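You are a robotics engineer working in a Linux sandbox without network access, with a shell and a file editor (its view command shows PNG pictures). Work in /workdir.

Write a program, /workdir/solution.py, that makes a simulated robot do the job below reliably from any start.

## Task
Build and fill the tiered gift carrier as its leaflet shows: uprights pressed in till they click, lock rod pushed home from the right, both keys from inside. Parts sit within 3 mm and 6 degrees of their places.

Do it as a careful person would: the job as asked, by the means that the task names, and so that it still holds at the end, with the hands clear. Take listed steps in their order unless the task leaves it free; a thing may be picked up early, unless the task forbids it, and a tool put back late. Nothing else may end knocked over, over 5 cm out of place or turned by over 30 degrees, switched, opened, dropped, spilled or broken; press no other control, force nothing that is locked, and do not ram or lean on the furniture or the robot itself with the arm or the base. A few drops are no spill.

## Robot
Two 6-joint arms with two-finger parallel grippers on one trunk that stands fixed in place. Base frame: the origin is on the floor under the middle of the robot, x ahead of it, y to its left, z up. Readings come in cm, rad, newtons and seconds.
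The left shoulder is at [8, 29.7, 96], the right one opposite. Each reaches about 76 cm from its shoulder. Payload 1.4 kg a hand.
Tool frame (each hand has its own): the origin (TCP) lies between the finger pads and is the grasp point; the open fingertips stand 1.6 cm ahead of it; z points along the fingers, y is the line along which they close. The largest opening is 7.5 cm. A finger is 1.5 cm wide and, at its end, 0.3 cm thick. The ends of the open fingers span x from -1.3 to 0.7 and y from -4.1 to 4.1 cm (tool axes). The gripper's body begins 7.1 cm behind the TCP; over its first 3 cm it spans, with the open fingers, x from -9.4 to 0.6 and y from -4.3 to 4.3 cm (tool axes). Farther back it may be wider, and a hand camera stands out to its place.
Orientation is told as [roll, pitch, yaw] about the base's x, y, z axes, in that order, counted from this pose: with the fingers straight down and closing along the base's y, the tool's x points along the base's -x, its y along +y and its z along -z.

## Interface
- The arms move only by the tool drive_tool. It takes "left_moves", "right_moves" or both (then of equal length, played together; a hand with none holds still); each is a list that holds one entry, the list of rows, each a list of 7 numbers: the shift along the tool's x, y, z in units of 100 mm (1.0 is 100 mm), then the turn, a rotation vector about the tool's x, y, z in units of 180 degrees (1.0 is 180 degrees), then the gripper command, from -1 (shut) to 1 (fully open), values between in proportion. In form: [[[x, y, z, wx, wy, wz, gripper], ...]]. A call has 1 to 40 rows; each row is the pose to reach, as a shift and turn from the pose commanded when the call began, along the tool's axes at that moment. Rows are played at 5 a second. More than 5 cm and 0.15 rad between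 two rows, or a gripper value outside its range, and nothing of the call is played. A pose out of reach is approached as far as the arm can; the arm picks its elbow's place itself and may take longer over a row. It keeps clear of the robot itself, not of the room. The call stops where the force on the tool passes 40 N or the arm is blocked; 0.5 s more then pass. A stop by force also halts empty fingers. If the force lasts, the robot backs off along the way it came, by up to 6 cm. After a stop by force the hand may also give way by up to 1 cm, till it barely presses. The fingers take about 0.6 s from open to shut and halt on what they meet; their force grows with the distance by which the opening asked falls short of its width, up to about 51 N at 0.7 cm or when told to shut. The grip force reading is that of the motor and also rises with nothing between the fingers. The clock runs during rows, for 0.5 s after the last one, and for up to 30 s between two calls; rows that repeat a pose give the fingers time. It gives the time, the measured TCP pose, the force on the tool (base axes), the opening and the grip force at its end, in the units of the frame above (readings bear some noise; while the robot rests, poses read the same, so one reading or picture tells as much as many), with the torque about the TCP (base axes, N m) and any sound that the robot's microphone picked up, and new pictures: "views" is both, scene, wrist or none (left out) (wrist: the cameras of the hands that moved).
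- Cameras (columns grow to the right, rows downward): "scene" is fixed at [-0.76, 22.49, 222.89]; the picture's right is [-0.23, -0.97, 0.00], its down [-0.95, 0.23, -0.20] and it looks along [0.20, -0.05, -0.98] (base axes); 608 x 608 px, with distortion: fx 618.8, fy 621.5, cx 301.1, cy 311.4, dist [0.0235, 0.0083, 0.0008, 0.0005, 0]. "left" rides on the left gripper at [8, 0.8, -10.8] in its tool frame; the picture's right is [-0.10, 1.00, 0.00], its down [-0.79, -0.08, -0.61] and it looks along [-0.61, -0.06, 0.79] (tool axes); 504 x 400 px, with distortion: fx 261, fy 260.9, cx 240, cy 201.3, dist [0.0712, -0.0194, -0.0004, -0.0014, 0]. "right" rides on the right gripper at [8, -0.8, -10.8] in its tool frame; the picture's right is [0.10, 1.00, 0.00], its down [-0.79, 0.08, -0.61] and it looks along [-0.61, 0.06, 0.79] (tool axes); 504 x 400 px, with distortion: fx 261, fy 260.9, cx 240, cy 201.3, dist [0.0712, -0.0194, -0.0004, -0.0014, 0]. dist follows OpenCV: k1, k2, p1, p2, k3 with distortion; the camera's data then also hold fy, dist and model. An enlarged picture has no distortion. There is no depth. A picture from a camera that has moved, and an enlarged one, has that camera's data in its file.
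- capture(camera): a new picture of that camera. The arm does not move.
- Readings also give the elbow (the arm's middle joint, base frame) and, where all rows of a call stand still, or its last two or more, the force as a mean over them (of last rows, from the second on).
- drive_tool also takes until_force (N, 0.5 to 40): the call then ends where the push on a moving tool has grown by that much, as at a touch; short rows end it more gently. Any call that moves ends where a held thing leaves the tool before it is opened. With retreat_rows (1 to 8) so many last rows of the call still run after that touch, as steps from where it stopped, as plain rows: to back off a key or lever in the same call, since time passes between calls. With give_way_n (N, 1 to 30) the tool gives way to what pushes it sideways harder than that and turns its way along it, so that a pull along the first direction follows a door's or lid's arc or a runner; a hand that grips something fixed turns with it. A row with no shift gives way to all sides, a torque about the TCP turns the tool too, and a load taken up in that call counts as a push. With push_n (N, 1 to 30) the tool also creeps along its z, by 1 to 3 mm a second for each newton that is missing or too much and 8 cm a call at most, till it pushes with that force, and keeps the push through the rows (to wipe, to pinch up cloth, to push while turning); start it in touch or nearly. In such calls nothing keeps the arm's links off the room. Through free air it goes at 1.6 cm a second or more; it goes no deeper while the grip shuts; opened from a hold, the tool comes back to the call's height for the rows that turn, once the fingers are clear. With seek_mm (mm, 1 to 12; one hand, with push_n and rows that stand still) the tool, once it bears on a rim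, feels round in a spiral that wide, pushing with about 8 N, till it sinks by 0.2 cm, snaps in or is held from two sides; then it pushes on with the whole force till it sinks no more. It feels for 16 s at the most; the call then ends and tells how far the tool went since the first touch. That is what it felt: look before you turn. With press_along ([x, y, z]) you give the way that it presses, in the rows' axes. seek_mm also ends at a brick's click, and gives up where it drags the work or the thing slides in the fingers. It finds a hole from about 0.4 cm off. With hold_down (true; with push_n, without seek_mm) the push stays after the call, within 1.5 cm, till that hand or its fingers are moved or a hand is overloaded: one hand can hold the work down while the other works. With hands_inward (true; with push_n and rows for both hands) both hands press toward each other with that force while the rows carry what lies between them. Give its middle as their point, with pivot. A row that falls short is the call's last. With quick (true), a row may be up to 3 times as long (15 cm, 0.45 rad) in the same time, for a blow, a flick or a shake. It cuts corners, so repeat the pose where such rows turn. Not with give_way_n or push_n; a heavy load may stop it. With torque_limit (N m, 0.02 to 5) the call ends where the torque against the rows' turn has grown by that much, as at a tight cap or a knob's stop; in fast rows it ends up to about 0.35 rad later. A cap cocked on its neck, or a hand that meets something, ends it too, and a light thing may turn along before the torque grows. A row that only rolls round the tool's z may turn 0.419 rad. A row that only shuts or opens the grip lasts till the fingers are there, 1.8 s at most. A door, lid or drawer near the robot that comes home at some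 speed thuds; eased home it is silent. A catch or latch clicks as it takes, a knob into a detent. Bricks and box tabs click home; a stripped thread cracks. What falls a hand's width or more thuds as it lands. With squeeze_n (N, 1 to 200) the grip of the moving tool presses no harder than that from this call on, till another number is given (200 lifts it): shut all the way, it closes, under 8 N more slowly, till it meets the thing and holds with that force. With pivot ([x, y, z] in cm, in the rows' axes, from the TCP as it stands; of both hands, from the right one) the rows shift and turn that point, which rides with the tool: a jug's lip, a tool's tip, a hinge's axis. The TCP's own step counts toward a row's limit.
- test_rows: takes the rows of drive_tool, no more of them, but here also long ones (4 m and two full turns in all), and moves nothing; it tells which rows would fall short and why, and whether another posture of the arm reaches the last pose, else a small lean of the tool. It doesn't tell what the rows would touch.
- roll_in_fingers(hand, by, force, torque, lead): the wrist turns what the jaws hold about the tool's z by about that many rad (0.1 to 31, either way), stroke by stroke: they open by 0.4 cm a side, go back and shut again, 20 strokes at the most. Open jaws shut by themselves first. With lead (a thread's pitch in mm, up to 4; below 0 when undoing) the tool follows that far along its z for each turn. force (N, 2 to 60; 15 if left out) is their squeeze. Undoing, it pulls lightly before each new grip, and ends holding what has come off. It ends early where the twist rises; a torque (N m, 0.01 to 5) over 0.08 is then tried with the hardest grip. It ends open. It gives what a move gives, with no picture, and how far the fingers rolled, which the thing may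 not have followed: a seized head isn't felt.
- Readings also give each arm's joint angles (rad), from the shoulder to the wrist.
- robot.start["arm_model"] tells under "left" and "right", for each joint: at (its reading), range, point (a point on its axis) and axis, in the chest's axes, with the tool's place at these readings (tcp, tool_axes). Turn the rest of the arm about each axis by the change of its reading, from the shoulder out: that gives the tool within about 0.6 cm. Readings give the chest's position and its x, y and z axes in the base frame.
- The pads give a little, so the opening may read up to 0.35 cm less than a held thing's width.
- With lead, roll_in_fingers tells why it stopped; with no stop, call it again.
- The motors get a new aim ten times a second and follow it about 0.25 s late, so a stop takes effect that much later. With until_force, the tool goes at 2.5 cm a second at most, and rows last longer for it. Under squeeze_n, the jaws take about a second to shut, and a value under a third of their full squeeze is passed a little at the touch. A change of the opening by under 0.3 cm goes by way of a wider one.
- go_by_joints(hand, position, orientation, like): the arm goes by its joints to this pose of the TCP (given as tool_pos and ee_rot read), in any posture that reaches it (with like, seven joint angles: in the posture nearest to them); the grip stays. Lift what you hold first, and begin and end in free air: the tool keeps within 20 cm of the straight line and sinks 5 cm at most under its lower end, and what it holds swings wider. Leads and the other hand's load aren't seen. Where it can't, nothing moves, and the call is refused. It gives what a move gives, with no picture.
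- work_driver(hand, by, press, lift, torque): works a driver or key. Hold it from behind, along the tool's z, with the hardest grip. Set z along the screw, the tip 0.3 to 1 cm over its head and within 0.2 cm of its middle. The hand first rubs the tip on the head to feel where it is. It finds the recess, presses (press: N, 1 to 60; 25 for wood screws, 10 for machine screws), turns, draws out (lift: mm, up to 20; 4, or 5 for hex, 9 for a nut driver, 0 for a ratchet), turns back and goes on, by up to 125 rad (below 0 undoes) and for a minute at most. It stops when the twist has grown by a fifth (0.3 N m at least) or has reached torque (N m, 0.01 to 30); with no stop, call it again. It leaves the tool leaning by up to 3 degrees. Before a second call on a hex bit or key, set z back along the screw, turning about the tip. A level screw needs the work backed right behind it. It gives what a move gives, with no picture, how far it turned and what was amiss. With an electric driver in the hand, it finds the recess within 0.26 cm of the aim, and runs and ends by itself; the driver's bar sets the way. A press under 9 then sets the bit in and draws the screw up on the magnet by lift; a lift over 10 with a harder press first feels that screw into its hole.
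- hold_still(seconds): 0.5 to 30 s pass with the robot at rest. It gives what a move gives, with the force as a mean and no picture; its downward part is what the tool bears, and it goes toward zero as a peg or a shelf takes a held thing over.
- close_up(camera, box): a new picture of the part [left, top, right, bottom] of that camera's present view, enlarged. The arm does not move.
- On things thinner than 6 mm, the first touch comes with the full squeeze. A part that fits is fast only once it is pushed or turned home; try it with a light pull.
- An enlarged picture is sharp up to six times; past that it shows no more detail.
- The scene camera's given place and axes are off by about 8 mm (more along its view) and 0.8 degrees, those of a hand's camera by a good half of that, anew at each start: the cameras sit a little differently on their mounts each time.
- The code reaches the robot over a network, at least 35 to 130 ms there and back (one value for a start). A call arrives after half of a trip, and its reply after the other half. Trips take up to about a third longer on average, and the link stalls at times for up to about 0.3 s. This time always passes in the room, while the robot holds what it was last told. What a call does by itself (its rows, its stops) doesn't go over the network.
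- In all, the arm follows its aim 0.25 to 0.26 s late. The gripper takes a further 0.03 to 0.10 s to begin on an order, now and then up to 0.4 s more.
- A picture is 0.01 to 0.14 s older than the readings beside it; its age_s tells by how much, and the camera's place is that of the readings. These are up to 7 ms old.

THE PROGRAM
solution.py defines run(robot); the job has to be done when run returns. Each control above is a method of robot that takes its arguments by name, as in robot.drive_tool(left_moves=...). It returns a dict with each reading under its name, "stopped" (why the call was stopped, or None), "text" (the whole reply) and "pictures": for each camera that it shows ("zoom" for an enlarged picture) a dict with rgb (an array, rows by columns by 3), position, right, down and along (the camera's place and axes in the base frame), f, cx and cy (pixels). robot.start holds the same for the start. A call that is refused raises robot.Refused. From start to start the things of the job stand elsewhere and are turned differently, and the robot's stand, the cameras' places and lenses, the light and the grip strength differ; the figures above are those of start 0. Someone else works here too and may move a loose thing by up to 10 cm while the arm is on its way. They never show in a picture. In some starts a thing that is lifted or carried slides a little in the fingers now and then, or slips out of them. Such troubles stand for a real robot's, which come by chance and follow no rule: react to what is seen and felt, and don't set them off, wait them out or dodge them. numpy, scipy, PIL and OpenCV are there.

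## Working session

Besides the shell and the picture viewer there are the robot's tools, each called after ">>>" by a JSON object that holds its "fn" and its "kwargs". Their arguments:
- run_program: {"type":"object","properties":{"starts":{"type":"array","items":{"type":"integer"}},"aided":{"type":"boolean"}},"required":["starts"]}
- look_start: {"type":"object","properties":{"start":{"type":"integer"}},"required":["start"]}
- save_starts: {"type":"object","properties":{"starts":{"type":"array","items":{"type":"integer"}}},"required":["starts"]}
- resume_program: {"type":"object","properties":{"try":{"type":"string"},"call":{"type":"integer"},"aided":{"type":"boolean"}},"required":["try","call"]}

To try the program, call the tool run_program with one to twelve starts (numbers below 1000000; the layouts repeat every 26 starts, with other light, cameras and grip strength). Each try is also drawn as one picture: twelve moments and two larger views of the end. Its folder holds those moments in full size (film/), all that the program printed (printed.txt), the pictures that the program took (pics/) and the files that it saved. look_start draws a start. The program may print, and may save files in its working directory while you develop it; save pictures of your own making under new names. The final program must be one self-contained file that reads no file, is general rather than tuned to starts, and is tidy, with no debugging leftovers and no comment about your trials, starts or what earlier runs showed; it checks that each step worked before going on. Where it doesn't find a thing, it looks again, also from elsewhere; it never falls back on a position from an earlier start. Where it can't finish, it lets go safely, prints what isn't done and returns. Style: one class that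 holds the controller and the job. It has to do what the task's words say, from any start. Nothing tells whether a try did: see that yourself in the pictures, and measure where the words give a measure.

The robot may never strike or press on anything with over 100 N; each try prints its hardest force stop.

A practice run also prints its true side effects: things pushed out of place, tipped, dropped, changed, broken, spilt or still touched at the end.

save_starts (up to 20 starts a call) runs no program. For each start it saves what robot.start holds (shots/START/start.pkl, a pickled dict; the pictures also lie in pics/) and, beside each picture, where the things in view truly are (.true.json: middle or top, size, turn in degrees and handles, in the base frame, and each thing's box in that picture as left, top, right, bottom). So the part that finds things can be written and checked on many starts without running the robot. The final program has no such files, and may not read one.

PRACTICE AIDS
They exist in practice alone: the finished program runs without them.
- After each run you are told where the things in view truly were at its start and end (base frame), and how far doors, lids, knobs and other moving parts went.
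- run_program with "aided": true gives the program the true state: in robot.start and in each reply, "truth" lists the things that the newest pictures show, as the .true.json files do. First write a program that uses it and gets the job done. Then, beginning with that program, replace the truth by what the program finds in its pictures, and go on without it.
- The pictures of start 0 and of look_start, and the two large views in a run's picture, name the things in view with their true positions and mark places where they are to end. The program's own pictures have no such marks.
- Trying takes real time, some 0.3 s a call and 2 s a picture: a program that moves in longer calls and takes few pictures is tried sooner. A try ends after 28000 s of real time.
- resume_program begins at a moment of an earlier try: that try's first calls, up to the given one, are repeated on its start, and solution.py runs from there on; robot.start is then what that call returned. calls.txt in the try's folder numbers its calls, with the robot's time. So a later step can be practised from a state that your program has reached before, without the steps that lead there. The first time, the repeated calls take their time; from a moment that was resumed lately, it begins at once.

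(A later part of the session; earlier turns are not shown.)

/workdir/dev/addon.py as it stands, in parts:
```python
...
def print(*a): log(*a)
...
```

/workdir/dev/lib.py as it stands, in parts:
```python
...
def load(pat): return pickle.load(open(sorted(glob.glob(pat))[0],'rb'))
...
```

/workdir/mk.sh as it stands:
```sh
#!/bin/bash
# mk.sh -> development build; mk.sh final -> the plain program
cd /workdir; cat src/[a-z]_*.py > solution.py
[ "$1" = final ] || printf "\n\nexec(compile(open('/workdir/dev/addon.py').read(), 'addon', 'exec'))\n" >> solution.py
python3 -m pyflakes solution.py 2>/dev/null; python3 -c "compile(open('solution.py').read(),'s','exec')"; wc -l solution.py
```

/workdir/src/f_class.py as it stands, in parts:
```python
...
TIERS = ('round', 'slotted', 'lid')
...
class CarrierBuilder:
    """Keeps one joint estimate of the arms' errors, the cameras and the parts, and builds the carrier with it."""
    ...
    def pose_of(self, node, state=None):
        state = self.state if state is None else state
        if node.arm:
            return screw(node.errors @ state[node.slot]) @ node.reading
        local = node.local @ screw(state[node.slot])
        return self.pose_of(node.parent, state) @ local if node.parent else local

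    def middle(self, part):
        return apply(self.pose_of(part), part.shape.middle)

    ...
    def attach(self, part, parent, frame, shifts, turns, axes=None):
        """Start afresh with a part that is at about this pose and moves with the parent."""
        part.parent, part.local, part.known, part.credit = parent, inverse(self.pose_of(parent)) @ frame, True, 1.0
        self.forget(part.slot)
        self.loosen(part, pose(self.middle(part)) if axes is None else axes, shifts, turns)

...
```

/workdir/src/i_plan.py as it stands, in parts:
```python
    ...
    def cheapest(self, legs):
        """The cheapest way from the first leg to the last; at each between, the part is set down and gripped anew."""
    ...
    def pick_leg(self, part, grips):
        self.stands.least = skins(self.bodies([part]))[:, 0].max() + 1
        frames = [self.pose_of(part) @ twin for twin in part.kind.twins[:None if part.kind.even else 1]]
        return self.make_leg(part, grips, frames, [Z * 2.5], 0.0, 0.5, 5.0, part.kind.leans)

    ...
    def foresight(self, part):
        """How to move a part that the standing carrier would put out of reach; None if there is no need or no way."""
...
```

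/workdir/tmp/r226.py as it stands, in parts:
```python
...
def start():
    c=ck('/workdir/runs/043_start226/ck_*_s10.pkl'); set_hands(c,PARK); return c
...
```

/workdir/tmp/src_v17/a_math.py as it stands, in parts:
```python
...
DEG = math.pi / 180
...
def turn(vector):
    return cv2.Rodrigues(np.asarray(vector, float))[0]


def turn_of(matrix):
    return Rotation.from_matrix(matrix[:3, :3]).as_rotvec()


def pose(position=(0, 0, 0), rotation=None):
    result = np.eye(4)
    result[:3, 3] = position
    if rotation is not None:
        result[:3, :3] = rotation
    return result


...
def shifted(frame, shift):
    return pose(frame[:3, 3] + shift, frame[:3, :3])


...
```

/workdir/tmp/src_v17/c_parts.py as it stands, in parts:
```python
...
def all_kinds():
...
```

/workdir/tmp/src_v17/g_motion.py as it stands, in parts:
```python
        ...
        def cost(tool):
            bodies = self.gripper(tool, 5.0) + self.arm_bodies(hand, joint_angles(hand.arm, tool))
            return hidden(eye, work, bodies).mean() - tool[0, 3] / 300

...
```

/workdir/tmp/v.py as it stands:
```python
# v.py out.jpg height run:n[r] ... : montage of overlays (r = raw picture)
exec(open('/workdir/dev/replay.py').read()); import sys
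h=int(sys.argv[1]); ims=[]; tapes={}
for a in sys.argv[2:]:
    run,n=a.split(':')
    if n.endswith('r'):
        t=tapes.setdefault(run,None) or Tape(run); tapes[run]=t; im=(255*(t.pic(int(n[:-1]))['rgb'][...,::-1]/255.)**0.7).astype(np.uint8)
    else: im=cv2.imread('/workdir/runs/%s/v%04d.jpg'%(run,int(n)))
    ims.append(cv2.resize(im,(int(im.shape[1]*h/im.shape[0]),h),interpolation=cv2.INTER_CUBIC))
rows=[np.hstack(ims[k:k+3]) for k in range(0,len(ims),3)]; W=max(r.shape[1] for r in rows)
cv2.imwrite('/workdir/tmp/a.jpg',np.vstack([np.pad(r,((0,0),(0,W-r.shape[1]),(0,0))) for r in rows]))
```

```bash
cd /workdir && for s in 229 73; do L=runs/050_start$s/log.txt; echo == $s; a=$(grep -n ">foresight" $L | head -1 | cut -d: -f1); n=$(grep -n ">do " $L | head -1 | cut -d: -f1); sed -n "$a,${n}p" $L | grep -vE ">park|>travel" | cut -c1-190 | head -62; done; cat runs/041_start229/printed.txt
```

```text
== 229
  43  158.3  217 >foresight tin
  43  158.3  218 plan None
  43  158.3  218 >foresight lid
  43  158.3  218 plan None
  43  158.3  218 >foresight rod
  43  158.3  218 plan None
  43  158.3  218 >foresight bar
  43  158.3  219 plan ('left', 'cost 4.39', 'staged', 'w', 1.33, 'z', '[0.58 0.08 -0.81]')
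  43  158.3  219 >take bar
  43  158.3  219   >reach_for bar
  45  168.8  227         mv r 38 cmd [-33.22 -19.01 17.63] got [-33.12 -19.12 17.61] lead [0.04 0.03 0.17] F [0.4 0.1 0.5] op 7.51/7.50   
  46  170.1  229       mv l 1 cmd [0.00 0.00 0.00] got [-0.02 -0.10 0.02] lead [-0.07 -0.08 0.08] F [-0.2  0.1  0.2] op 2.32/2.33   
  49  182.1  239       mv l 45 cmd [56.88 -36.10 -20.13] got [56.69 -36.11 -19.80] lead [0.12 -0.07 -0.25] F [-1.5  0.6  0.2] op 2.32/2.33   
  51  182.1  243     see left f266 0.7s base:0.86/118(1.1) round:0.95/109(1.5) lid:0.87/292(1.4) bar:0.69/213(1.9)
  51  182.1  243     see scene f2065 0.2s base:0.97/517(0.4) upright:0.90/86(0.5) upright:0.95/48(0.5) round:0.97/196(0.3) slotted:0.97/101(0.3) lid:0.99/317(0.3) rod:1.00/83(0.2) bar:0.98/1
  52  182.1  250     see left f407 0.1s base:0.86/116(0.1) round:0.98/14(0.1) lid:0.91/164(0.2) bar:0.71/238(0.2)
  52  182.1  250     see left f407 0.2s base:0.85/116(0.1) round:0.98/14(0.1) lid:0.90/164(0.2) bar:0.71/238(0.4)
  53  187.2  251     mv l 4 cmd [1.69 0.22 -2.61] got [1.76 0.09 -2.57] lead [0.05 0.07 -0.30] F [-0.9  0.2  1.3] op 2.32/2.33   
  54  187.2  252     see left f381 0.4s base:0.83/101(2.8) round:0.00/1(2.8) lid:0.86/167(2.8) bar:0.72/208(2.8)
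  54  187.2  253     see left f381 0.4s base:0.83/101(2.8) round:0.20/1(2.8) lid:0.85/167(2.8) bar:0.71/208(2.8)
  55  189.3  254     mv l 2 cmd [0.75 0.54 -1.17] got [1.27 0.43 -0.56] lead [-0.47 0.18 -0.90] F [-1.5  0.   1.7] op 2.32/2.33   
  56  190.2  255     mv l 1 cmd [-0.25 0.13 -1.01] got [0.29 0.03 -0.01] lead [-1.01 0.28 -1.90] F [ 0.1 -0.2  1.6] op 2.32/2.33   
  56  190.2  255   <reach_for [[ -0.     0.81  -0.59   1.57]
 [  1.     0.     0.   -10.03]
 [  0.    -0.59  -0.81   2.43]
 [  0.     0.     0.     1.  ]]
  57  191.7  257   mv l 1 cmd [0.00 0.00 0.00] got [0.04 -0.01 0.00] lead [-1.05 0.29 -1.90] F [ 0.4 -0.5  1.1] op 0.00/0.00 squeeze_n  
  58  192.8  258   mv l 1 cmd [0.00 0.00 0.00] got [0.17 0.03 -0.02] lead [-1.22 0.26 -1.88] F [-3.   0.5  3.4] op 2.29/2.33   
  58  192.8  258   SETBACK the jaws have not closed on it as they should
bringing the bar forward: the jaws have not closed on it as they should
  58  192.8  258 >recover
  59  193.7  259   mv l 1 cmd [0.85 -0.18 1.32] got [-0.03 0.03 0.09] lead [-0.34 0.05 -0.65] F [-2.7  1.1  0. ] op 2.29/2.33   
  59  193.7  259   >withdraw left
  60  195.4  260     mv l 5 cmd [0.00 0.00 4.00] got [-0.53 0.01 2.60] lead [0.20 0.04 0.75] F [ 0.6 -0.7 -0.1] op 2.29/2.33   
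  60  195.4  260   >overview
  63  207.9  272         mv l 47 cmd [-60.20 35.35 19.55] got [-59.80 35.57 20.22] lead [-0.20 -0.18 0.08] F [0.1 1.1 0.8] op 2.29/2.33   
  64  207.9  275     see scene f1345 1.0s base:0.97/563(0.3) upright:0.96/154(0.4) upright:0.93/147(0.5) round:0.97/494(0.4) tin:0.98/36(0.7) tin:0.96/89(0.6) tin:0.87/88(0.5) slotted:0.98/4
  65  207.9  278     see scene f1345 0.3s base:0.97/563(0.3) upright:0.96/154(0.3) upright:0.94/147(0.4) round:0.96/495(0.3) tin:0.98/36(0.5) tin:0.96/89(0.5) tin:0.85/88(0.4) slotted:0.98/4
  68  207.9  282     see scene f1471 0.1s upright:0.98/100(0.0) slotted:0.99/405(0.1) finger:0.91/82(0.1) finger:0.90/81(0.1) finger:0.98/85(0.1) rod:1.00/43(0.1) key:0.97/38(0.1) key:0.97/2
  68  207.9  283     see scene f1412 0.4s base:0.97/591(0.1) upright:0.97/162(0.2) upright:0.95/154(0.1) round:0.98/276(0.1) tin:0.90/92(0.1) slotted:0.98/489(0.2) finger:0.92/79(0.2) finger
  68  207.9  283     see scene f1353 0.1s base:0.97/416(0.2) upright:0.95/146(0.2) round:0.97/498(0.3) tin:0.95/92(0.4) tin:0.99/93(0.4) tin:0.96/90(0.3) tin:0.89/88(0.3) lid:0.97/382(0.2) b
  68  207.9  287   >search_table
  68  207.9  287 >foresight bar
  68  207.9  287 plan None
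  68  207.9  287 >do left upright
== 73
  36  130.1  171 >foresight tin
  36  130.1  172 plan None
  36  130.1  172 >foresight lid
  36  130.1  172 plan None
  36  130.1  172 >foresight rod
  36  130.1  172 plan None
  36  130.1  172 >foresight bar
  36  130.1  173 plan ('left', 'cost 4.39', 'staged', 'w', 1.33, 'z', '[0.58 0.08 -0.81]')
  36  130.1  173 >take bar
  36  130.1  173   >reach_for bar
  38  141.1  182         mv r 39 cmd [-50.25 -22.97 17.33] got [-49.99 -23.09 17.20] lead [-0.13 0.05 0.13] F [ 0.2 -1.2 -0.9] op 7.49/7.50   
  39  142.4  183       mv l 1 cmd [0.00 0.00 0.00] got [0.00 -0.11 0.08] lead [-0.15 -0.00 0.05] F [-0.4 -0.8  0.1] op 2.38/2.33   
  42  154.4  197       mv l 46 cmd [57.00 -35.91 -20.09] got [56.77 -35.77 -19.93] lead [0.08 -0.14 -0.12] F [-0.6 -0.2  0.2] op 2.38/2.33   
  44  154.4  201     see left f266 0.2s base:0.96/117(0.6) round:0.94/107(0.7) lid:0.92/287(0.6) bar:0.71/215(1.3)
  44  154.4  201     see scene f2086 0.2s base:0.98/509(0.1) upright:0.99/54(0.2) upright:0.92/96(0.3) round:0.96/196(0.1) slotted:0.97/109(0.2) lid:0.99/322(0.2) rod:1.00/81(0.2) bar:0.99/1
  45  154.4  206     see left f404 0.1s base:0.95/115(0.1) round:0.97/14(0.1) lid:0.93/158(0.2) bar:0.76/238(0.1)
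  45  154.4  206     see left f404 0.1s base:0.95/115(0.1) round:0.97/14(0.1) lid:0.93/158(0.2) bar:0.75/238(0.2)
  46  158.6  208     mv l 4 cmd [1.74 0.07 -2.54] got [1.75 -0.17 -2.47] lead [0.06 0.10 -0.18] F [-1.5  0.2  0.8] op 2.38/2.33   
  47  158.6  210     see left f371 0.5s base:0.72/104(1.7) round:0.59/3(1.6) lid:0.89/170(1.5) bar:0.81/213(1.5)
  48  160.1  211     mv l 2 cmd [0.80 0.53 -1.31] got [1.23 0.31 -0.63] lead [-0.37 0.32 -0.86] F [-3.6  0.5  0.3] op 2.38/2.33   
  49  160.9  212     mv l 1 cmd [-0.16 0.26 -1.08] got [0.70 0.06 0.02] lead [-1.23 0.52 -1.96] F [0.8 0.3 2.8] op 2.38/2.33   
  49  160.9  212   <reach_for [[ -0.     0.81  -0.59   1.87]
 [  1.     0.     0.   -10.03]
 [  0.    -0.59  -0.81   2.31]
 [  0.     0.     0.     1.  ]]
  50  161.8  213   mv l 1 cmd [0.00 0.00 0.00] got [0.05 0.16 0.03] lead [-1.28 0.36 -1.99] F [-0.3  0.1  1.7] op 0.00/0.00 squeeze_n  
  51  162.8  214   mv l 1 cmd [0.00 0.00 0.00] got [0.02 0.06 -0.07] lead [-1.30 0.30 -1.92] F [-1.9  0.2  2.6] op 2.30/2.33   
  51  162.8  214   SETBACK the jaws have not closed on it as they should
bringing the bar forward: the jaws have not closed on it as they should
  51  162.8  214 >recover
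  52  163.6  218   mv l 1 cmd [0.91 -0.21 1.34] got [0.04 -0.07 0.16] lead [-0.43 0.16 -0.74] F [-1.1  1.   0.1] op 2.30/2.33   
  52  163.6  218   >withdraw left
  53  165.2  220     mv l 5 cmd [0.01 -0.00 4.01] got [-0.69 0.22 2.60] lead [0.27 -0.06 0.68] F [-0.9  0.5 -1.3] op 2.30/2.33   
  53  165.2  220   >overview
  56  176.7  229         mv l 47 cmd [-60.39 35.28 19.59] got [-60.13 35.42 20.03] lead [0.01 -0.20 0.23] F [-0.3  0.3  0.7] op 2.30/2.33   
  57  176.7  231     see scene f1374 1.1s base:0.97/557(0.1) upright:0.98/149(0.2) upright:0.97/157(0.2) round:0.96/490(0.1) tin:0.95/92(0.2) tin:0.98/17(0.3) tin:0.97/93(0.2) slotted:0.98/5
  58  176.7  234     see scene f1374 0.5s base:0.97/557(0.1) upright:0.98/149(0.2) upright:0.96/157(0.2) round:0.96/490(0.1) tin:0.95/92(0.1) tin:0.98/16(0.2) tin:0.97/93(0.1) slotted:0.98/5
  61  176.7  239     see scene f1458 0.1s upright:0.98/112(0.1) slotted:0.98/489(0.1) finger:0.94/80(0.1) finger:0.86/80(0.1) finger:0.99/76(0.1) rod:1.00/54(0.1) key:0.97/26(0.1) key:0.96/3
  61  176.7  239     see scene f1410 0.2s base:0.97/572(0.0) upright:0.98/153(0.0) upright:0.97/161(0.1) round:0.98/267(0.1) tin:0.95/94(0.0) slotted:0.98/514(0.1) finger:0.91/78(0.2) finger
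  61  176.7  239     see scene f1367 0.2s base:0.97/404(0.1) upright:0.98/145(0.1) round:0.97/488(0.1) tin:0.96/91(0.2) tin:0.98/95(0.2) tin:0.98/93(0.2) tin:0.96/90(0.2) lid:0.99/384(0.1) b
  61  176.7  243   >search_table
  61  176.7  243 >foresight bar
  61  176.7  244 plan ('left', 'cost 6.43', 'staged', 'w', 1.33, 'z', '[0.75 -0.01 -0.67]')
  61  176.7  244 >take bar
  61  176.7  244   >reach_for bar
  64  196.6  260       mv l 46 cmd [58.00 -35.48 -20.68] got [58.13 -35.45 -20.01] lead [-0.12 -0.24 -0.44] F [1.2 0.1 0.7] op 2.30/2.33   
  65  196.6  262     see left f266 0.5s base:0.72/103(1.0) round:0.89/76(1.1) lid:0.93/158(1.4) bar:0.65/207(2.5)
  66  196.6  265     see left f417 0.3s base:0.67/102(0.3) lid:0.88/123(0.2) bar:0.67/228(0.4)
  66  196.6  265     see left f417 0.5s base:0.67/102(0.3) lid:0.89/123(0.2) bar:0.77/216(13.6)
  66  196.6  265     RETHOUGHT bar
  67  200.3  267     mv l 4 cmd [2.45 -1.72 -2.44] got [2.43 -1.93 -2.45] lead [-0.10 -0.03 -0.43] F [-2.5  0.7  0.5] op 2.30/2.33   
  68  200.3  268     see left f381 0.5s base:0.63/108(1.3) lid:0.85/93(1.1) bar:0.75/157(0.8)
  68  200.3  269     see left f381 0.5s base:0.69/108(1.2) lid:0.84/94(1.1) bar:0.87/157(6.4)
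  68  200.3  269     RETHOUGHT bar
  69  202.3  271     mv l 2 cmd [0.53 0.16 -0.97] got [0.67 -0.02 -0.67] lead [-0.24 0.15 -0.73] F [-1.7  0.5  0.7] op 2.30/2.33   
  70  203.1  272     mv l 1 cmd [0.23 0.19 -0.63] got [0.40 0.15 -0.38] lead [-0.42 0.19 -0.99] F [-3.6  0.3  2.6] op 2.30/2.33   
  71  203.9  273     mv l 1 cmd [-0.18 0.05 -0.25] got [0.09 0.06 -0.04] lead [-0.69 0.18 -1.20] F [-0.5  0.9  0.3] op 2.30/2.33   
  72  204.7  274     mv l 1 cmd [-0.28 -0.01 -0.21] got [-0.11 -0.09 -0.03] lead [-0.86 0.26 -1.37] F [-3.9 -0.1  1.2] op 2.30/2.33   
  73  205.4  275     mv l 1 cmd [-0.16 0.08 -0.18] got [0.06 0.09 0.04] lead [-1.07 0.24 -1.59] F [ 0.6 -0.9  2.3] op 2.30/2.33   
  73  205.4  275   <reach_for [[ -0.     0.67  -0.74   1.02]
 [  1.     0.     0.   -10.03]
 [  0.    -0.74  -0.67   1.82]
The carrier is built.
```

```bash
cd /workdir && cat > tmp/q.py <<'EOF'
import pickle,sys,numpy as np
np.set_printoptions(precision=3,suppress=True,linewidth=200)
run,a,b=sys.argv[1],int(sys.argv[2]),int(sys.argv[3])
f=open(f'runs/{run}/raw.pkl','rb')
while True:
    try: d=pickle.load(f)
    except EOFError: break
    if a<=d['n']<=b and d['name']=='drive_tool':
        r=d['r']; print(d['n'],np.array(r['left_joint angles']),r['left_tool_pos'],r['left_ee_rot'],r['left_elbow'],r['left_contact_force'],r['left_ft_torque'],[l for l in r['text'].split('\n') if not l.startswith(('time','left','right','chest'))])
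EOF
python3 tmp/q.py 050_start229 49 60; python3 tmp/q.py 050_start73 64 76; python3 - <<'EOF'
import pickle,glob
p=sorted(glob.glob('/workdir/shots/*/start.pkl'))[0]
s=pickle.load(open(p,'rb'))
m=s['arm_model']['left']
print(m.keys() if isinstance(m,dict) else m)
for j in (m['joints'] if 'joints' in m else []): print(j)
EOF
grep -n "def joint_room" -B2 -A16 src/*.py | cut -d- -f3- ; grep -n "def within_reach" -A14 src/*.py | cut -d- -f3-;  grep -n "def cramp" -A5 src/*.py | cut -d- -f3-
```

```text
49 [0.213 0.979 0.    1.178 0.375 1.754 0.297] [63.0, 19.46, 80.16] [-0.029, -0.633, 0.152] [29.4, 24.91, 110.67] [-1.5, 0.6, 0.2] [0.01, -0.01, -0.02] []
53 [0.206 1.094 0.    1.061 0.368 1.754 0.29 ] [64.76, 19.55, 77.59] [-0.028, -0.641, 0.152] [30.9, 24.81, 108.1] [-0.9, 0.2, 1.3] [-0.01, 0.01, 0.03] []
55 [0.195 1.147 0.    0.99  0.367 1.752 0.281] [66.03, 19.98, 77.03] [-0.033, -0.66, 0.157] [31.6, 24.89, 106.89] [-1.5, 0.0, 1.7] [-0.01, -0.04, 0.03] []
56 [0.192 1.157 0.    0.969 0.374 1.745 0.278] [66.32, 20.01, 77.02] [-0.038, -0.661, 0.155] [31.7, 24.99, 106.6] [0.1, -0.2, 1.6] [-0.01, -0.01, -0.02] []
57 [0.192 1.157 0.    0.969 0.37  1.745 0.278] [66.36, 20.0, 77.02] [-0.039, -0.663, 0.157] [31.7, 24.99, 106.6] [0.4, -0.5, 1.1] [0.03, 0.01, -0.01] []
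58 [0.192 1.162 0.    0.963 0.367 1.747 0.278] [66.53, 20.03, 77.0] [-0.04, -0.668, 0.159] [31.72, 25.0, 106.49] [-3.0, 0.5, 3.4] [-0.02, -0.04, -0.03] []
59 [0.19  1.162 0.    0.958 0.377 1.745 0.278] [66.5, 20.06, 77.09] [-0.04, -0.665, 0.159] [31.78, 24.99, 106.48] [-2.7, 1.1, 0.0] [0.03, 0.0, 0.02] []
60 [0.192 1.115 0.    0.935 0.468 1.747 0.278] [65.97, 20.07, 79.69] [-0.028, -0.644, 0.152] [31.21, 25.09, 107.59] [0.6, -0.7, -0.1] [-0.03, -0.01, 0.02] []
64 [ 0.182  0.89   0.     1.503 -0.108  1.682  0.236] [64.15, 20.18, 79.74] [-0.161, -0.852, 0.176] [28.21, 25.91, 112.6] [1.2, 0.1, 0.7] [0.03, -0.01, 0.0] []
67 [ 0.208  1.044  0.     1.307 -0.061  1.695  0.246] [66.58, 18.25, 77.29] [-0.159, -0.846, 0.168] [30.29, 24.9, 109.29] [-2.5, 0.7, 0.5] [0.02, -0.03, -0.02] []
69 [ 0.206  1.079  0.     1.269 -0.066  1.693  0.246] [67.25, 18.23, 76.62] [-0.164, -0.853, 0.171] [30.7, 24.8, 108.52] [-1.7, 0.5, 0.7] [-0.01, -0.03, -0.06] []
70 [ 0.201  1.1    0.     1.251 -0.077  1.689  0.246] [67.65, 18.38, 76.24] [-0.171, -0.86, 0.179] [31.01, 24.91, 107.99] [-3.6, 0.3, 2.6] [0.01, -0.09, -0.02] []
71 [ 0.201  1.103  0.     1.244 -0.073  1.691  0.244] [67.74, 18.44, 76.2] [-0.168, -0.861, 0.178] [30.99, 24.89, 107.9] [-0.5, 0.9, 0.3] [-0.02, 0.0, -0.02] []
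72 [ 0.201  1.105  0.     1.234 -0.054  1.688  0.243] [67.63, 18.35, 76.17] [-0.164, -0.85, 0.169] [31.1, 24.91, 107.9] [-3.9, -0.1, 1.2] [-0.02, -0.03, 0.01] []
73 [ 0.199  1.103  0.     1.237 -0.059  1.688  0.243] [67.69, 18.44, 76.21] [-0.166, -0.854, 0.173] [31.1, 24.91, 107.9] [0.6, -0.9, 2.3] [-0.02, -0.01, 0.05] []
74 [ 0.201  1.105  0.     1.241 -0.065  1.691  0.243] [67.69, 18.48, 76.16] [-0.162, -0.857, 0.171] [31.1, 24.91, 107.9] [0.7, 1.1, 2.4] [0.07, 0.06, 0.03] []
75 [0.202 1.063 0.    1.264 0.021 1.693 0.243] [66.07, 18.68, 76.45] [-0.126, -0.792, 0.143] [30.6, 24.99, 108.81] [0.8, -0.5, -1.1] [0.05, -0.01, 0.0] []
dict_keys(['at', 'range', 'point', 'axis', 'slides', 'tcp', 'tool_axes'])


src/e_arm.py:71:def joint_room(arm, tools):
    """How far the postures for the tool poses are from a joint limit, a stretched elbow or a locked wrist."""
    angles = joint_angles(arm, tools)
    room = np.minimum(angles - arm.range[:, 0], arm.range[:, 1] - angles).min(-1)
    room = np.minimum(room, np.minimum((angles[..., 2] - STRETCHED) / 2, 1.25 - np.abs(angles[..., 4] - SQUARE[4])))
    return np.nan_to_num(room, nan=-1.0)


def cramp(room):
    """What it costs to work with so little room in the joints."""
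    return 0.06 / np.maximum(room - 0.04, 0.01)


def error_twists(arm, angles):
    """How the true tool differs from its reading (6, 24), for errors of one standard deviation each.

    They are: the joints' zero points, their sag under weight, the arm's mounting, and what remains at the tool.
src/e_arm.py:63:def within_reach(arm, tool):
    """The pose, drawn in toward the shoulder as far as it takes to keep the elbow bent."""
    inward = 0.05 * unit(arm.points[1] - apply(tool, arm.wrist_in_tool))
    while not joint_angles(arm, tool)[2] > STRETCHED and inward @ (arm.points[1] - apply(tool, arm.wrist_in_tool)) > 1:
        tool = shifted(tool, inward)
    return tool


def joint_room(arm, tools):
    """How far the postures for the tool poses are from a joint limit, a stretched elbow or a locked wrist."""
    angles = joint_angles(arm, tools)
    room = np.minimum(angles - arm.range[:, 0], arm.range[:, 1] - angles).min(-1)
    room = np.minimum(room, np.minimum((angles[..., 2] - STRETCHED) / 2, 1.25 - np.abs(angles[..., 4] - SQUARE[4])))
    return np.nan_to_num(room, nan=-1.0)

src/e_arm.py:79:def cramp(room):
    """What it costs to work with so little room in the joints."""
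    return 0.06 / np.maximum(room - 0.04, 0.01)


def error_twists(arm, angles):
```

```bash
cd /workdir && python3 tmp/v.py 420 050_start229:54 050_start229:52 050_start73:68; ls runs/050_start229/film; L=runs/050_start255/log.txt; a=$(grep -n ">take bar" $L | head -1 | cut -d: -f1); sed -n "$((a-1)),$((a+24))p" $L | grep -E "plan|mv l" | cut -c1-170
```

```text
00_0s.png
01_21s.png
02_75s.png
03_101s.png
04_141s.png
05_169s.png
06_215s.png
07_254s.png
08_321s.png
09_384s.png
10_479s.png
11_546s.png
  29  101.4  145 plan ('left', 'cost 4.39', 'staged', 'w', 1.33, 'z', '[0.58 0.09 -0.81]')
  30  104.3  147       mv l 1 cmd [0.00 0.00 0.00] got [0.05 -0.01 -0.01] lead [0.12 0.06 -0.20] F [-0.6  0.3  0.6] op 2.30/2.33   
  31  108.2  150       mv l 14 cmd [4.34 -15.64 -5.83] got [4.53 -15.56 -5.74] lead [-0.07 -0.01 -0.29] F [ 0.4 -0.1  0.3] op 2.30/2.33   
  35  110.4  157     mv l 4 cmd [1.70 0.24 -2.72] got [1.77 -0.04 -2.75] lead [-0.14 0.27 -0.25] F [-2.7  0.9  0.5] op 2.30/2.33   
  37  112.0  159     mv l 2 cmd [0.77 0.66 -1.13] got [0.74 0.78 -0.94] lead [-0.11 0.14 -0.44] F [-2.5  0.5  0.4] op 2.30/2.33   
  38  112.9  160     mv l 1 cmd [0.32 -0.09 -0.60] got [0.40 -0.03 -0.59] lead [-0.19 0.08 -0.45] F [-4.3  0.6  2.1] op 2.30/2.33   
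  39  113.9  161   mv l 1 cmd [0.00 0.00 0.00] got [0.03 -0.02 0.10] lead [-0.22 0.10 -0.55] F [0.3 0.8 0.7] op 1.25/0.00 squeeze_n  
  40  115.2  163   mv l 4 cmd [-0.00 0.00 3.01] got [-0.89 0.22 1.12] lead [0.66 -0.11 1.34] F [ 2.7  0.2 -0.8] op 1.25/0.00   
  43  125.5  177     mv l 29 cmd [-23.59 36.28 0.10] got [-23.36 35.71 1.04] lead [0.43 0.46 0.40] F [ 0.4  0.3 -0.6] op 1.25/0.00   
```

View /workdir/tmp/a.jpg

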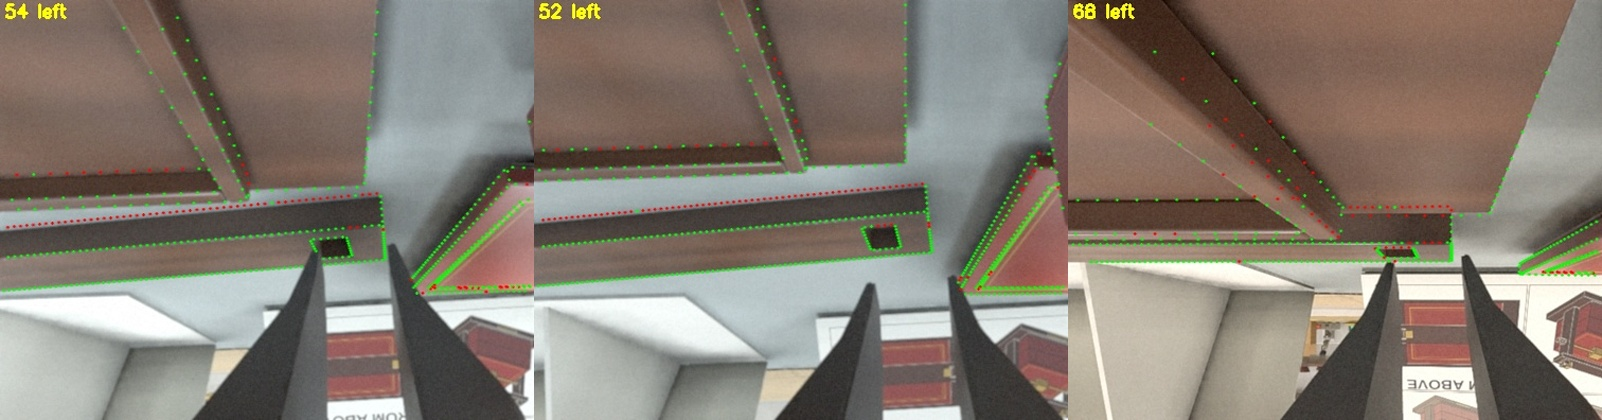

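```bash
cd /workdir && sed -n '/^def all_kinds/,$p' src/c_parts.py; grep -n "def grips_at\|def make_kind\|def leaned" -A22 src/*.py | cut -d- -f3- | head -90; ls runs/050_start229/ck*; ls dev tmp/*.py
```

```text
def all_kinds():
    along, across = 0.0, math.pi / 2
    walls = [(x, -5.775, 2.7, across, 0.45, 0.02 * x * x) for x in (-4, -2, 0, 2, 4)]
    walls += [(7.775, y, 2.7, along, 0.45, 1.0) for y in (-3.9, 3.9)]
    return dict(
        base=make_kind(base_shape(), ['wood'], []),
        round=make_kind(round_tray_shape(), ['red', 'gold'], walls),
        slotted=make_kind(slotted_tray_shape(), ['red', 'gold'], walls),
        lid=make_kind(lid_shape(), ['red', 'gold'], [(0, 0, 1.6, across, 2.36, 0), (0, 0, 1.6, along, 2.78, 0)]),
        bar=make_kind(
            bar_shape(), ['wood'],
            [(x, 0, 0.12, across, 3.6, 0.015 * x * x) for x in (0, 3, 6, 8, 9.5)] + [(10.03, 0, 0.2, along, 1.33, 2.0)],
            leans=(5, 10, 15), play=(0.04, 0.3), engaged=0.8,
            upsets=(X,), flips=[((x, 0.9, 0.6), Z, 1.2) for x in (-3, 0, 3)], topple=42),
        upright=make_kind(
            upright_shape(), ['wood'], [(x, 0, 0.12, across, 3.6, 0.02 * (x + 1.5) ** 2) for x in (-4, -1.5, 1, 3.5)],
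            rotation=turn(Y * math.pi / 2), tilts=np.r_[-48:-20:3, 21:49:3] * DEG, play=(0.03, 0.3), engaged=0.9,
            upsets=(X,), flips=[((0, 0.9, z), X, 1.2) for z in (5, 8)], topple=42),
        rod=make_kind(
            rod_shape(), ['gold', 'wood'], [(9.75, 0, 0.12, across, 1.45, 0), (7.0, 0, 0.1, across, 0.58, 1.0)],
            turns=24, axis=X, rotation=turn(-Y * 1.35 * DEG), leans=(7, 14, 21, 28), play=(0.08, 0.3), engaged=0.6,
            pushes=[(11.3, 0, 0.1, heading, 0, 0) for heading in (along, across)], haze=0.15),
        finger=make_kind(
            finger_shape(), None, [(0, y, 1.25, along, 2.97, 0.05 * y * y) for y in (0, 2)],
            squeeze=25, steep=1.5, leans=(7, 12), play=(0.06, 1), engaged=0.4, haze=0.2,
            upsets=(X, Y, 2 * Y), flips=[((0, 2.9, 1.1), X, 2.97), ((0, 2.9, 1.1), Z, 2.15)]),
        tin=make_kind(
            tin_shape(), None, [(0, 0, 1.35, along, 4.18, 0), (0, 0, 1.65, along, 4.18, 0.4)],
            turns=24, squeeze=25, steep=1.0, leans=(6, 10), engaged=0.5, haze=0.12,
            upsets=(X, 2 * X), flips=[((0, 0, 1.3), X, 4.18)]),
        key=make_kind(
            key_shape(), ['gold'], [(-1.05, 0, 0.4, across, 1.4, 0), (-1.04, 0, 0.8, along, 1.16, 1.5)],
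            turns=1, squeeze=25, play=(0.06, 2), engaged=0.2, haze=0.2,
            pushes=[(-2.3, 0, 0.55, heading * DEG, 0, 0) for heading in range(0, 180, 30)],
            upsets=(X, -X, -Y, 2 * X), flips=[((-0.58, 0, 0.8), Y, 1.4), ((-0.58, 0, 0.8), Z, 1.6)]))
src/c_parts.py:177:def leaned(tools, widths, lean):
    """Tool poses (..., 4, 4) tipped so that one jaw is lower, and raised so that it comes no lower than before."""
    axes = np.cross(Z, tools[..., :3, 1])
    swing = Rotation.from_rotvec(lean * axes.reshape(-1, 3)).as_matrix().reshape(*axes.shape, 3)
    pivots = tools[..., :3, 3] + (TIP - 0.5) * tools[..., :3, 2]
    result = tools.copy()
    result[..., :3, :3] = swing @ tools[..., :3, :3]
    result[..., :3, 3] = pivots - (TIP - 0.5) * result[..., :3, 2]
    result[..., 2, 3] += (widths / 2 + 0.3) * abs(math.sin(lean)) - 0.5 * (1 - math.cos(lean))
    return result


src/c_parts.py:189:def make_kind(shape, colours, holds, turns=2, axis=Z, rotation=np.eye(3), squeeze=200, tilts=TILTS, steep=0.0, leans=(),
              pushes=(), play=(0.06, 0.5), engaged=0.3, haze=0.0, upsets=(), flips=(), topple=12):
    """A kind of part. It looks the same in so many `turns` about its `axis`, and rests on the table in this `rotation`.

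    `play` is how far (cm, degrees) it can move in its place, and `engaged` how near to there it may be let go.
    `haze` is the doubt (cm) about its distance from a hand's camera that comes from judging that by its size.
    After a fall it may rest in one of the `upsets` (quarter turns); the `flips` are the holds that turn it back.
    It topples into a resting pose by itself from so many degrees away.
    """
    rest = resting(shape.hull, rotation)
    rests = [rest] + [resting(shape.points, turn(quarters * math.pi / 2)) for quarters in upsets]
    twins = [pose(rotation=turn(axis * 2 * math.pi * k / turns)) for k in range(turns)]
    grips = [grip for grip in grips_of(rest, holds, tilts, steep)
             if gap_to(apply(grip.tool, [EYE]), [(shape, np.eye(4))], 9)[0] > 3.5]
    return Record(shape=shape, colours=colours, rest=rest, grips=grips, twins=twins, squeeze=squeeze, play=play,
                  even=turns > 1 and abs((rotation @ axis)[2]) > 0.9, pushes=grips_of(rest, pushes), haze=haze,
                  leans=np.r_[0, leans, np.negative(leans)] * DEG, engaged=engaged, rests=rests,
                  flips=flips_of(shape, flips), topple=topple * DEG)


def rest_of(kind, frame):
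    return max(kind.rests, key=lambda rest: rest[2, :3] @ frame[2, :3])

runs/050_start229/ck_0043_survey.pkl
runs/050_start229/ck_0108_s1.pkl
runs/050_start229/ck_0165_s2.pkl
runs/050_start229/ck_0268_s3.pkl
tmp/bar.py
tmp/border.py
tmp/carry.py
tmp/cr.py
tmp/e1.py
tmp/e2.py
tmp/e3.py
tmp/e4.py
tmp/e5.py
tmp/e6.py
tmp/ed.py
tmp/edge.py
tmp/fa.py
tmp/fa2.py
tmp/ferr.py
tmp/fi.py
tmp/final_v1.py
tmp/final_v2.py
tmp/final_v3.py
tmp/final_v4.py
tmp/fing.py
tmp/fp.py
tmp/fs.py
tmp/g1.py
tmp/hv.py
tmp/id3.py
tmp/ident.py
tmp/incol.py
tmp/k.py
tmp/lay.py
tmp/ov.py
tmp/park.py
tmp/plans.py
tmp/pre_wrap.py
tmp/pv.py
tmp/q.py
tmp/r.py
tmp/r2.py
tmp/r226.py
tmp/r3.py
tmp/rise.py
tmp/routes.py
tmp/s1.py
tmp/s105.py
tmp/s16.py
tmp/s226.py
tmp/s226b.py
tmp/sl.py
tmp/st.py
tmp/st2.py
tmp/surv.py
tmp/surv2.py
tmp/surv3.py
tmp/surv4.py
tmp/surv5.py
tmp/t1.py
tmp/t10.py
tmp/t11.py
tmp/t12.py
tmp/t13.py
tmp/t14.py
tmp/t15.py
tmp/t16.py
tmp/t17.py
tmp/t18.py
tmp/t19.py
tmp/t2.py
tmp/t20.py
tmp/t3.py
tmp/t30.py
tmp/t31.py
tmp/t32.py
tmp/t33.py
tmp/t34.py
tmp/t35.py
tmp/t36.py
tmp/t4.py
tmp/t40.py
tmp/t41.py
tmp/t42.py
tmp/t43.py
tmp/t44.py
tmp/t5.py
tmp/t6.py
tmp/t7.py
tmp/t8.py
tmp/t9.py
tmp/tab.py
tmp/up.py
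tmp/v.py
tmp/why.py
tmp/x226.py

dev:
addon.py
base0.py
conf.py
conf_drop.py
conf_full.py
errs.py
full.py
index.txt
judge.py
kin0.py
lib.py
mis.py
mont.py
moves.py
rect.py
replay.py
slides.py
sub.py
synth.py
tr.py
txt.py
```

```bash
cd /workdir && cat tmp/fs.py | head -40; cat dev/replay.py | head -40; grep -n "def bar_shape" -A14 src/c_parts.py; grep -n "^TILTS\|^TIP\|^STRETCHED" src/*.py; grep -n "def grips_of" -A22 src/c_parts.py
```

```text
import re,glob,numpy as np
np.set_printoptions(precision=1,suppress=True,linewidth=200)
rows=[]
for f in sorted(glob.glob('runs/0[23][0-9]_start*/log.txt')):
    L=open(f).read().split('\n'); i=0
    for i,l in enumerate(L):
        if '>reach_for' in l:
            name=l.split()[4]; mv=[]
            for m in L[i+1:]:
                if '<reach_for' in m or 'SETBACK' in m: break
                if ' mv ' in m:
                    F=np.array(re.search(r' F \[([^\]]*)\]',m).group(1).split(),float); ld=np.array(re.search(r'lead \[([^\]]*)\]',m).group(1).split(),float); cmd=np.array(re.search(r'cmd \[([^\]]*)\]',m).group(1).split(),float)
                    mv.append((int(m.split()[5]),F,ld,cmd,len(m)-len(m[16:].lstrip())))
            if 'SETBACK' in m: continue
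            d=min(x[4] for x in mv) if mv else 0; mv=[x for x in mv if x[4]==d]
            if len(mv)>=2: rows.append((f[5:17],name,l.split()[0],mv))
dz=np.array([[max(x[1][2]-mv[0][1][2] for x in mv[1:]),min(x[1][2]-mv[0][1][2] for x in mv[1:]),max(np.linalg.norm(x[1]-mv[0][1]) for x in mv[1:]),mv[-1][1][2],mv[0][1][2],10*(mv[-1][2][2]-mv[0][2][2])] for *_,mv in rows])
print(len(rows)); print(np.percentile(dz,[0,5,25,50,75,90,95,99,100],axis=0))
for k in np.argsort(-dz[:,2])[:14]: print(rows[k][:3],dz[k],[x[1][2] for x in rows[k][3]])
# offline replay: Tape(run) is a robot that returns the recorded replies
exec(open('/workdir/dev/full.py').read())
class Tape:
    class Refused(Exception): pass
    def __init__(s,run):
        s.d=sorted(glob.glob('/workdir/runs/%s'%run) or glob.glob('/workdir/runs/%s*'%run))[0]; s.R=[e for e in raw(run) if e['name']!='aim']
        class U(pickle.Unpickler):
            def find_class(q,m,n): return globals().get(n) or super().find_class(m,n)
        s.start=U(open(sorted(glob.glob(s.d+'/ck_*'))[0],'rb')).load()['start']; s.n=0
        fs=sorted(glob.glob(s.d+'/pics/*zoom.json'),key=lambda f:int(os.path.basename(f).split('_')[0])); cl=[e for e in s.R if e['name']=='close_up']
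        s.pics={e['n']:f for e,f in zip(cl,fs[-len(cl):])}; s.by={e['n']:e for e in s.R}
    def pic(s,n):
        f=s.pics[n]; p=json.load(open(f)); p['rgb']=cv2.imread(f[:-4]+'png')[...,::-1]; return p
    def view(s,c,n):
        "notes the moves up to call n and gives its view"
        for k in range(s.n+1,n):
            if s.by[k]['name']!='close_up': c.note(s.by[k]['r'])
        s.n=n; name=s.by[n]['kw']['camera']; cam=c.scene if name=='scene' else [h.camera for h in c.hands if h.name==name][0]
        v=make_view(s.pic(n),c.pose_of(cam)); v.camera=cam; v.n=n; return v
    def shots(s): return [(n,s.by[n]['kw']['camera']) for n in s.pics]
    def truth(s,upto):
        out=[]
        for n in range(1,upto+1):
            for t in s.by[n]['r'].get('truth') or []:
                out=[o for o in out if o['name']!=t['name'] or np.linalg.norm(np.subtract(o['centre'],t['centre']))>1.5]+[t]
        return out
def errors(c,T):
    out=[]
    for p in c.known():
        m=apply(c.pose_of(p),p.shape.middle); L=[apply(F,p.shape.middle) for k,F in filter(None,map(from_truth,T)) if k==p.name]
        if L: out.append('%s%s'%(p.name[:3],np.round(min((m-l for l in L),key=np.linalg.norm),1)))
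    return ' '.join(out)
def scores(c): return ' '.join('%s%.2f'%(p.name[:3],p.match) for p in c.known() if p.amount>6)
65:def bar_shape():
66-    plank = (-10.7, -1.8, 0), (10.7, 1.8, 1.2)
67-    holes = [edge for x in (-8.7, 8.7) for edge in rectangle((x, 0, 1.2), X * 0.665, Y * 1.05, Z)]
68-    solids = [corners((left, -1.8, 0), (right, 1.8, 1.2))
69-              for left, right in ((-10.7, -9.37), (-8.03, 8.03), (9.37, 10.7))]
70-    solids += [corners((x - 0.67, y, 0), (x + 0.67, y + 0.75, 1.2)) for x in (-8.7, 8.7) for y in (-1.8, 1.05)]
71-    return make_shape(solids, box_edges(*plank) + holes, 0.25)
72-
73-
74-def key_shape():
75-    """The origin is under the head's shoulder; the shank points along x."""
76-    head, shank = ((-1.16, -0.7, 0), (0, 0.7, 1.6)), ((0, -0.3, 0.03), (2.07, 0.3, 0.63))
77-    return make_shape([corners(*head), corners(*shank)], box_edges(*head) + box_edges(*shank, leave=(-X,)), 0.1, 0.5)
78-
79-
src/c_parts.py:139:TIP = 1.6  # how far the fingertips stand ahead of the grasp point
src/c_parts.py:141:TILTS = np.arange(-54, 55, 6) * DEG
src/e_arm.py:8:STRETCHED = 0.4  # the angle below which an elbow is too nearly straight
150:def grips_of(rest, holds, tilts=TILTS, steep=0.0):
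151-    """Tool poses in the part's frame, for holds (x, y, lowest height, heading of the jaws, width, cost) as it rests.
152-
153-    `steep` is the cost of tilts at which the hand's camera sees the part only from its end.
154-    """
155-    grips = []
156-    for (x, y, floor, heading, width, cost), side, tilt in product(holds, (0, math.pi), tilts):
157-        axes = turn(Z * (heading + side - math.pi / 2)) @ turn(-Y * tilt) @ DOWN
158-        tip = np.r_[(x, y) + 0.4 * axes[:2, 2], floor + 0.65 * abs(math.sin(tilt))]
159-        cost += 0.5 * (tilt - 15 * DEG) ** 2 + steep * np.clip(tilt / (18 * DEG) - 1.4, 0, 1.2) ** 2
160-        grips.append(Record(tool=inverse(rest) @ pose(tip - TIP * axes[:, 2], axes), width=width, cost=cost))
161-    return grips
162-
163-
164-def flips_of(shape, holds):
165-    """Tool poses from all around the jaws' axis, for holds (point, axis, width); the tips stay within the part."""
166-    grips, faces = [], np.vstack([np.eye(3), -np.eye(3)])
167-    angles = (0, 15, 30, 39, 45, 51, 60, 75)
168-    for (point, axis, width), side, quarter, angle in product(holds, (1, -1), range(4), angles):
169-        ahead = turn(axis * (90 * quarter + angle) * DEG) @ np.roll(axis, 1)
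170-        axes = np.array([np.cross(side * axis, ahead), side * axis, ahead]).T
171-        room = ((shape.hull - point) @ faces.T).max(0) - 0.15 - 0.65 * np.abs(faces @ axes[:, 0])
172-        depth = (room / np.maximum(faces @ ahead, 1e-3))[faces @ ahead > 0.3].min(initial=0.5)
```

```bash
cd /workdir && cat dev/full.py | head -20; cat > tmp/fo.py <<'EOF'
exec(open('/workdir/dev/replay.py').read())
import sys
def load(path):
    class U(pickle.Unpickler):
        def find_class(q,m,n): return globals().get(n) or (CarrierBuilder if n=='Dev' else super().find_class(m,n))
    ck=U(open(path,'rb')).load(); c=CarrierBuilder.__new__(CarrierBuilder); c.__dict__=ck['d']; c.robot=Record(start=ck['start'])
    c.kinds=all_kinds()
    for p in c.parts: p.kind=c.kinds[p.name]; p.shape=p.kind.shape
    return c
c=load('runs/050_start229/ck_0043_survey.pkl')
bar=[p for p in c.parts if p.name=='bar'][0]; F=c.pose_of(bar); print(F[:3,3],c.stands)
def show(p): return p and (p.hand.name,round(p.cost,2),p.grip.width,np.round(p.pick[:3,2],2),np.round(p.pick[:3,3],1))
for dx,dy,da in ((0,0,0),(1.0,-1.1,-4),(1.1,-1.2,-5),(2,-1,-8)):
    c.attach(bar,c.table,shifted(F@pose(rotation=turn(Z*da*DEG)),(dx,dy,0)),0.1,1)
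    carrier=[(c.kinds[s.kind].shape,c.pose_of(c.base)@s.place) for s in c.steps if s.kind in ('upright',*TIERS)]
    now,later=(c.pick_leg(bar,bar.kind.grips) for _ in range(2)); later.obstacles=carrier+c.trunk
    print(dx,'easy',show(c.cheapest([now,now])),'hard',show(c.cheapest([later,later])),'plan',show(c.foresight(bar)))
    for h in (0,1):
        for w in (3.6,1.33):
            m=np.array([g.width==w for g in now.grips]); print('   ',h,w,'finite',np.isfinite(now.cost[h][m]).sum(),'checked',now.checked[h][m].sum())
EOF
./mk.sh >/dev/null; time python3 tmp/fo.py
```

```text
exec(open('/workdir/dev/lib.py').read())
exec(compile(''.join(open(f).read() for f in sorted(glob.glob('/workdir/src/[f-z]_*.py'))),'class','exec'))
import json
def ck(pat):
    class U(pickle.Unpickler):
        def find_class(s,m,n): return globals().get(n) or super().find_class(m,n)
    d=U(open(sorted(glob.glob(pat))[-1],'rb')).load(); c=CarrierBuilder.__new__(CarrierBuilder); c.__dict__=d['d']; c.robot=Record(start=d['start'])
    c.kinds,old,c.steps=all_kinds(),c.steps,leaflet()
    for a,b in zip(c.steps,old):
        if hasattr(b,'part'): a.part,a.seat,a.done=b.part,b.seat,b.done
    for p in c.parts: p.kind=c.kinds[p.name]; p.shape=p.kind.shape
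    f=CarrierBuilder(c.robot); c.links,c.palm,c.jaws,c.trunk=f.links,f.palm,f.jaws,f.trunk
    for k,v in f.__dict__.items(): c.__dict__.setdefault(k,v)
    for a,b in zip(c.hands+c.parts,f.hands+f.parts):
        for k,v in b.__dict__.items(): a.__dict__.setdefault(k,1.0 if k=='credit' else v)
    if c.area is None: c.fence()
    return c
def shot(c,run,n):
    "the view of call n of a run, with the readings of then"
    R=raw(run); e=[e for e in R if e['n']==n and e['name']=='close_up'][0]; c.note([x['r'] for x in R if x['n']<n and x['name']=='drive_tool'][-1])
[67.526  9.845 73.916] namespace(split=np.float64(16.29044879998837), left=np.float64(76.472712260027), right=np.float64(72.59539122212962), least=0.0)
0 easy ('left', np.float64(3.01), 1.33, array([ 0.66,  0.09, -0.74]), array([65.3, 19.7, 75.7])) hard None plan ('left', np.float64(4.39), 1.33, array([ 0.58,  0.08, -0.81]), array([65.4, 19.7, 75.8]))
    0 3.6 finite 0 checked 0
    0 1.33 finite 31 checked 4
    1 3.6 finite 0 checked 0
    1 1.33 finite 4 checked 0
1.0 easy ('left', np.float64(3.11), 1.33, array([ 0.67,  0.05, -0.74]), array([67. , 18.7, 75.7])) hard None plan ('left', np.float64(4.46), 1.33, array([ 0.67,  0.05, -0.74]), array([67. , 18.7, 75.7]))
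    0 3.6 finite 0 checked 0
    0 1.33 finite 24 checked 4
    1 3.6 finite 0 checked 0
    1 1.33 finite 5 checked 0
1.1 easy ('left', np.float64(3.13), 1.33, array([ 0.67,  0.04, -0.74]), array([67.3, 18.6, 75.7])) hard None plan ('left', np.float64(4.47), 1.33, array([ 0.67,  0.04, -0.74]), array([67.3, 18.6, 75.7]))
    0 3.6 finite 0 checked 0
    0 1.33 finite 25 checked 3
    1 3.6 finite 0 checked 0
    1 1.33 finite 5 checked 0
2 easy ('left', np.float64(3.33), 1.33, array([ 0.74,  0.  , -0.67]), array([68.6, 18.9, 75.7])) hard None plan ('left', np.float64(4.63), 1.33, array([ 0.74,  0.  , -0.67]), array([68.6, 18.9, 75.7]))
    0 3.6 finite 0 checked 0
    0 1.33 finite 20 checked 7
    1 3.6 finite 0 checked 0
    1 1.33 finite 3 checked 0
real	0m4.121s
user	0m4.046s
sys	0m0.220s
```

```bash
cd /workdir && cat > tmp/fo.py <<'EOF'
exec(open('/workdir/dev/replay.py').read())
def show(p): return p and (p.hand.name,round(p.cost,2),p.grip.width,np.round(p.pick[:3,2],2),np.round(p.pick[:3,3],1))
c=ck('runs/050_start229/ck_0108_s1.pkl')
bar=[p for p in c.parts if p.name=='bar'][0]; F=c.pose_of(bar); print(F[:3,3],turn_of(F)/DEG,c.stands,bar.known,len(bar.failed),c.middle(c.base))
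for up in (True,False):
    c.steps[0].part.known=up
    for k in range(3):
        carrier=[(c.kinds[s.kind].shape,c.pose_of(c.base)@s.place) for s in c.steps if s.kind in ('upright',*TIERS)]
        now,later=(c.pick_leg(bar,bar.kind.grips) for _ in range(2)); later.obstacles=carrier+c.trunk
        print(up,'easy',show(c.cheapest([now,now])),'hard',show(c.cheapest([later,later])),'plan',show(c.foresight(bar)))
    for h in (0,1):
        for w in (3.6,1.33):
            m=np.array([g.width==w for g in now.grips]); print('   ',h,w,'finite',np.isfinite(now.cost[h][m]).sum(),'checked',now.checked[h][m].sum())
EOF
time python3 tmp/fo.py; sed -n '/>recover/,/>do left/p' runs/050_start229/log.txt | grep "bar:" | sed 's/.*\(see [a-z]* f[0-9]*\).*\(bar:[^ ]*\).*/\1 \2/' | head -5
```

```text
[68.557 10.022 74.085] [-0.033 -0.043 94.   ] namespace(split=np.float64(16.29044879998837), left=np.float64(76.472712260027), right=np.float64(72.59539122212962), least=np.float64(44.220668512989526)) False 1 [54.375  8.172 75.445]
see scene f1345 bar:0.85/183(10.0)
see scene f1345 bar:0.85/183(0.2)
see scene f1412 bar:0.85/192(0.1)
see scene f1353 bar:0.69/62(0.2)
see scene f1412 bar:0.98/192(0.0)Traceback (most recent call last):
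  File "/workdir/tmp/fo.py", line 9, in <module>
    now,later=(c.pick_leg(bar,bar.kind.grips) for _ in range(2)); later.obstacles=carrier+c.trunk
    ^^^^^^^^^
  File "/workdir/tmp/fo.py", line 9, in <genexpr>
    now,later=(c.pick_leg(bar,bar.kind.grips) for _ in range(2)); later.obstacles=carrier+c.trunk
               ~~~~~~~~~~^^^^^^^^^^^^^^^^^^^^
  File "class", line 707, in pick_leg
    return umr_maximum(a, axis, None, out, keepdims, initial, where)
ValueError: zero-size array to reduction operation maximum which has no identity

real	0m1.420s
user	0m1.531s
sys	0m0.053s
```

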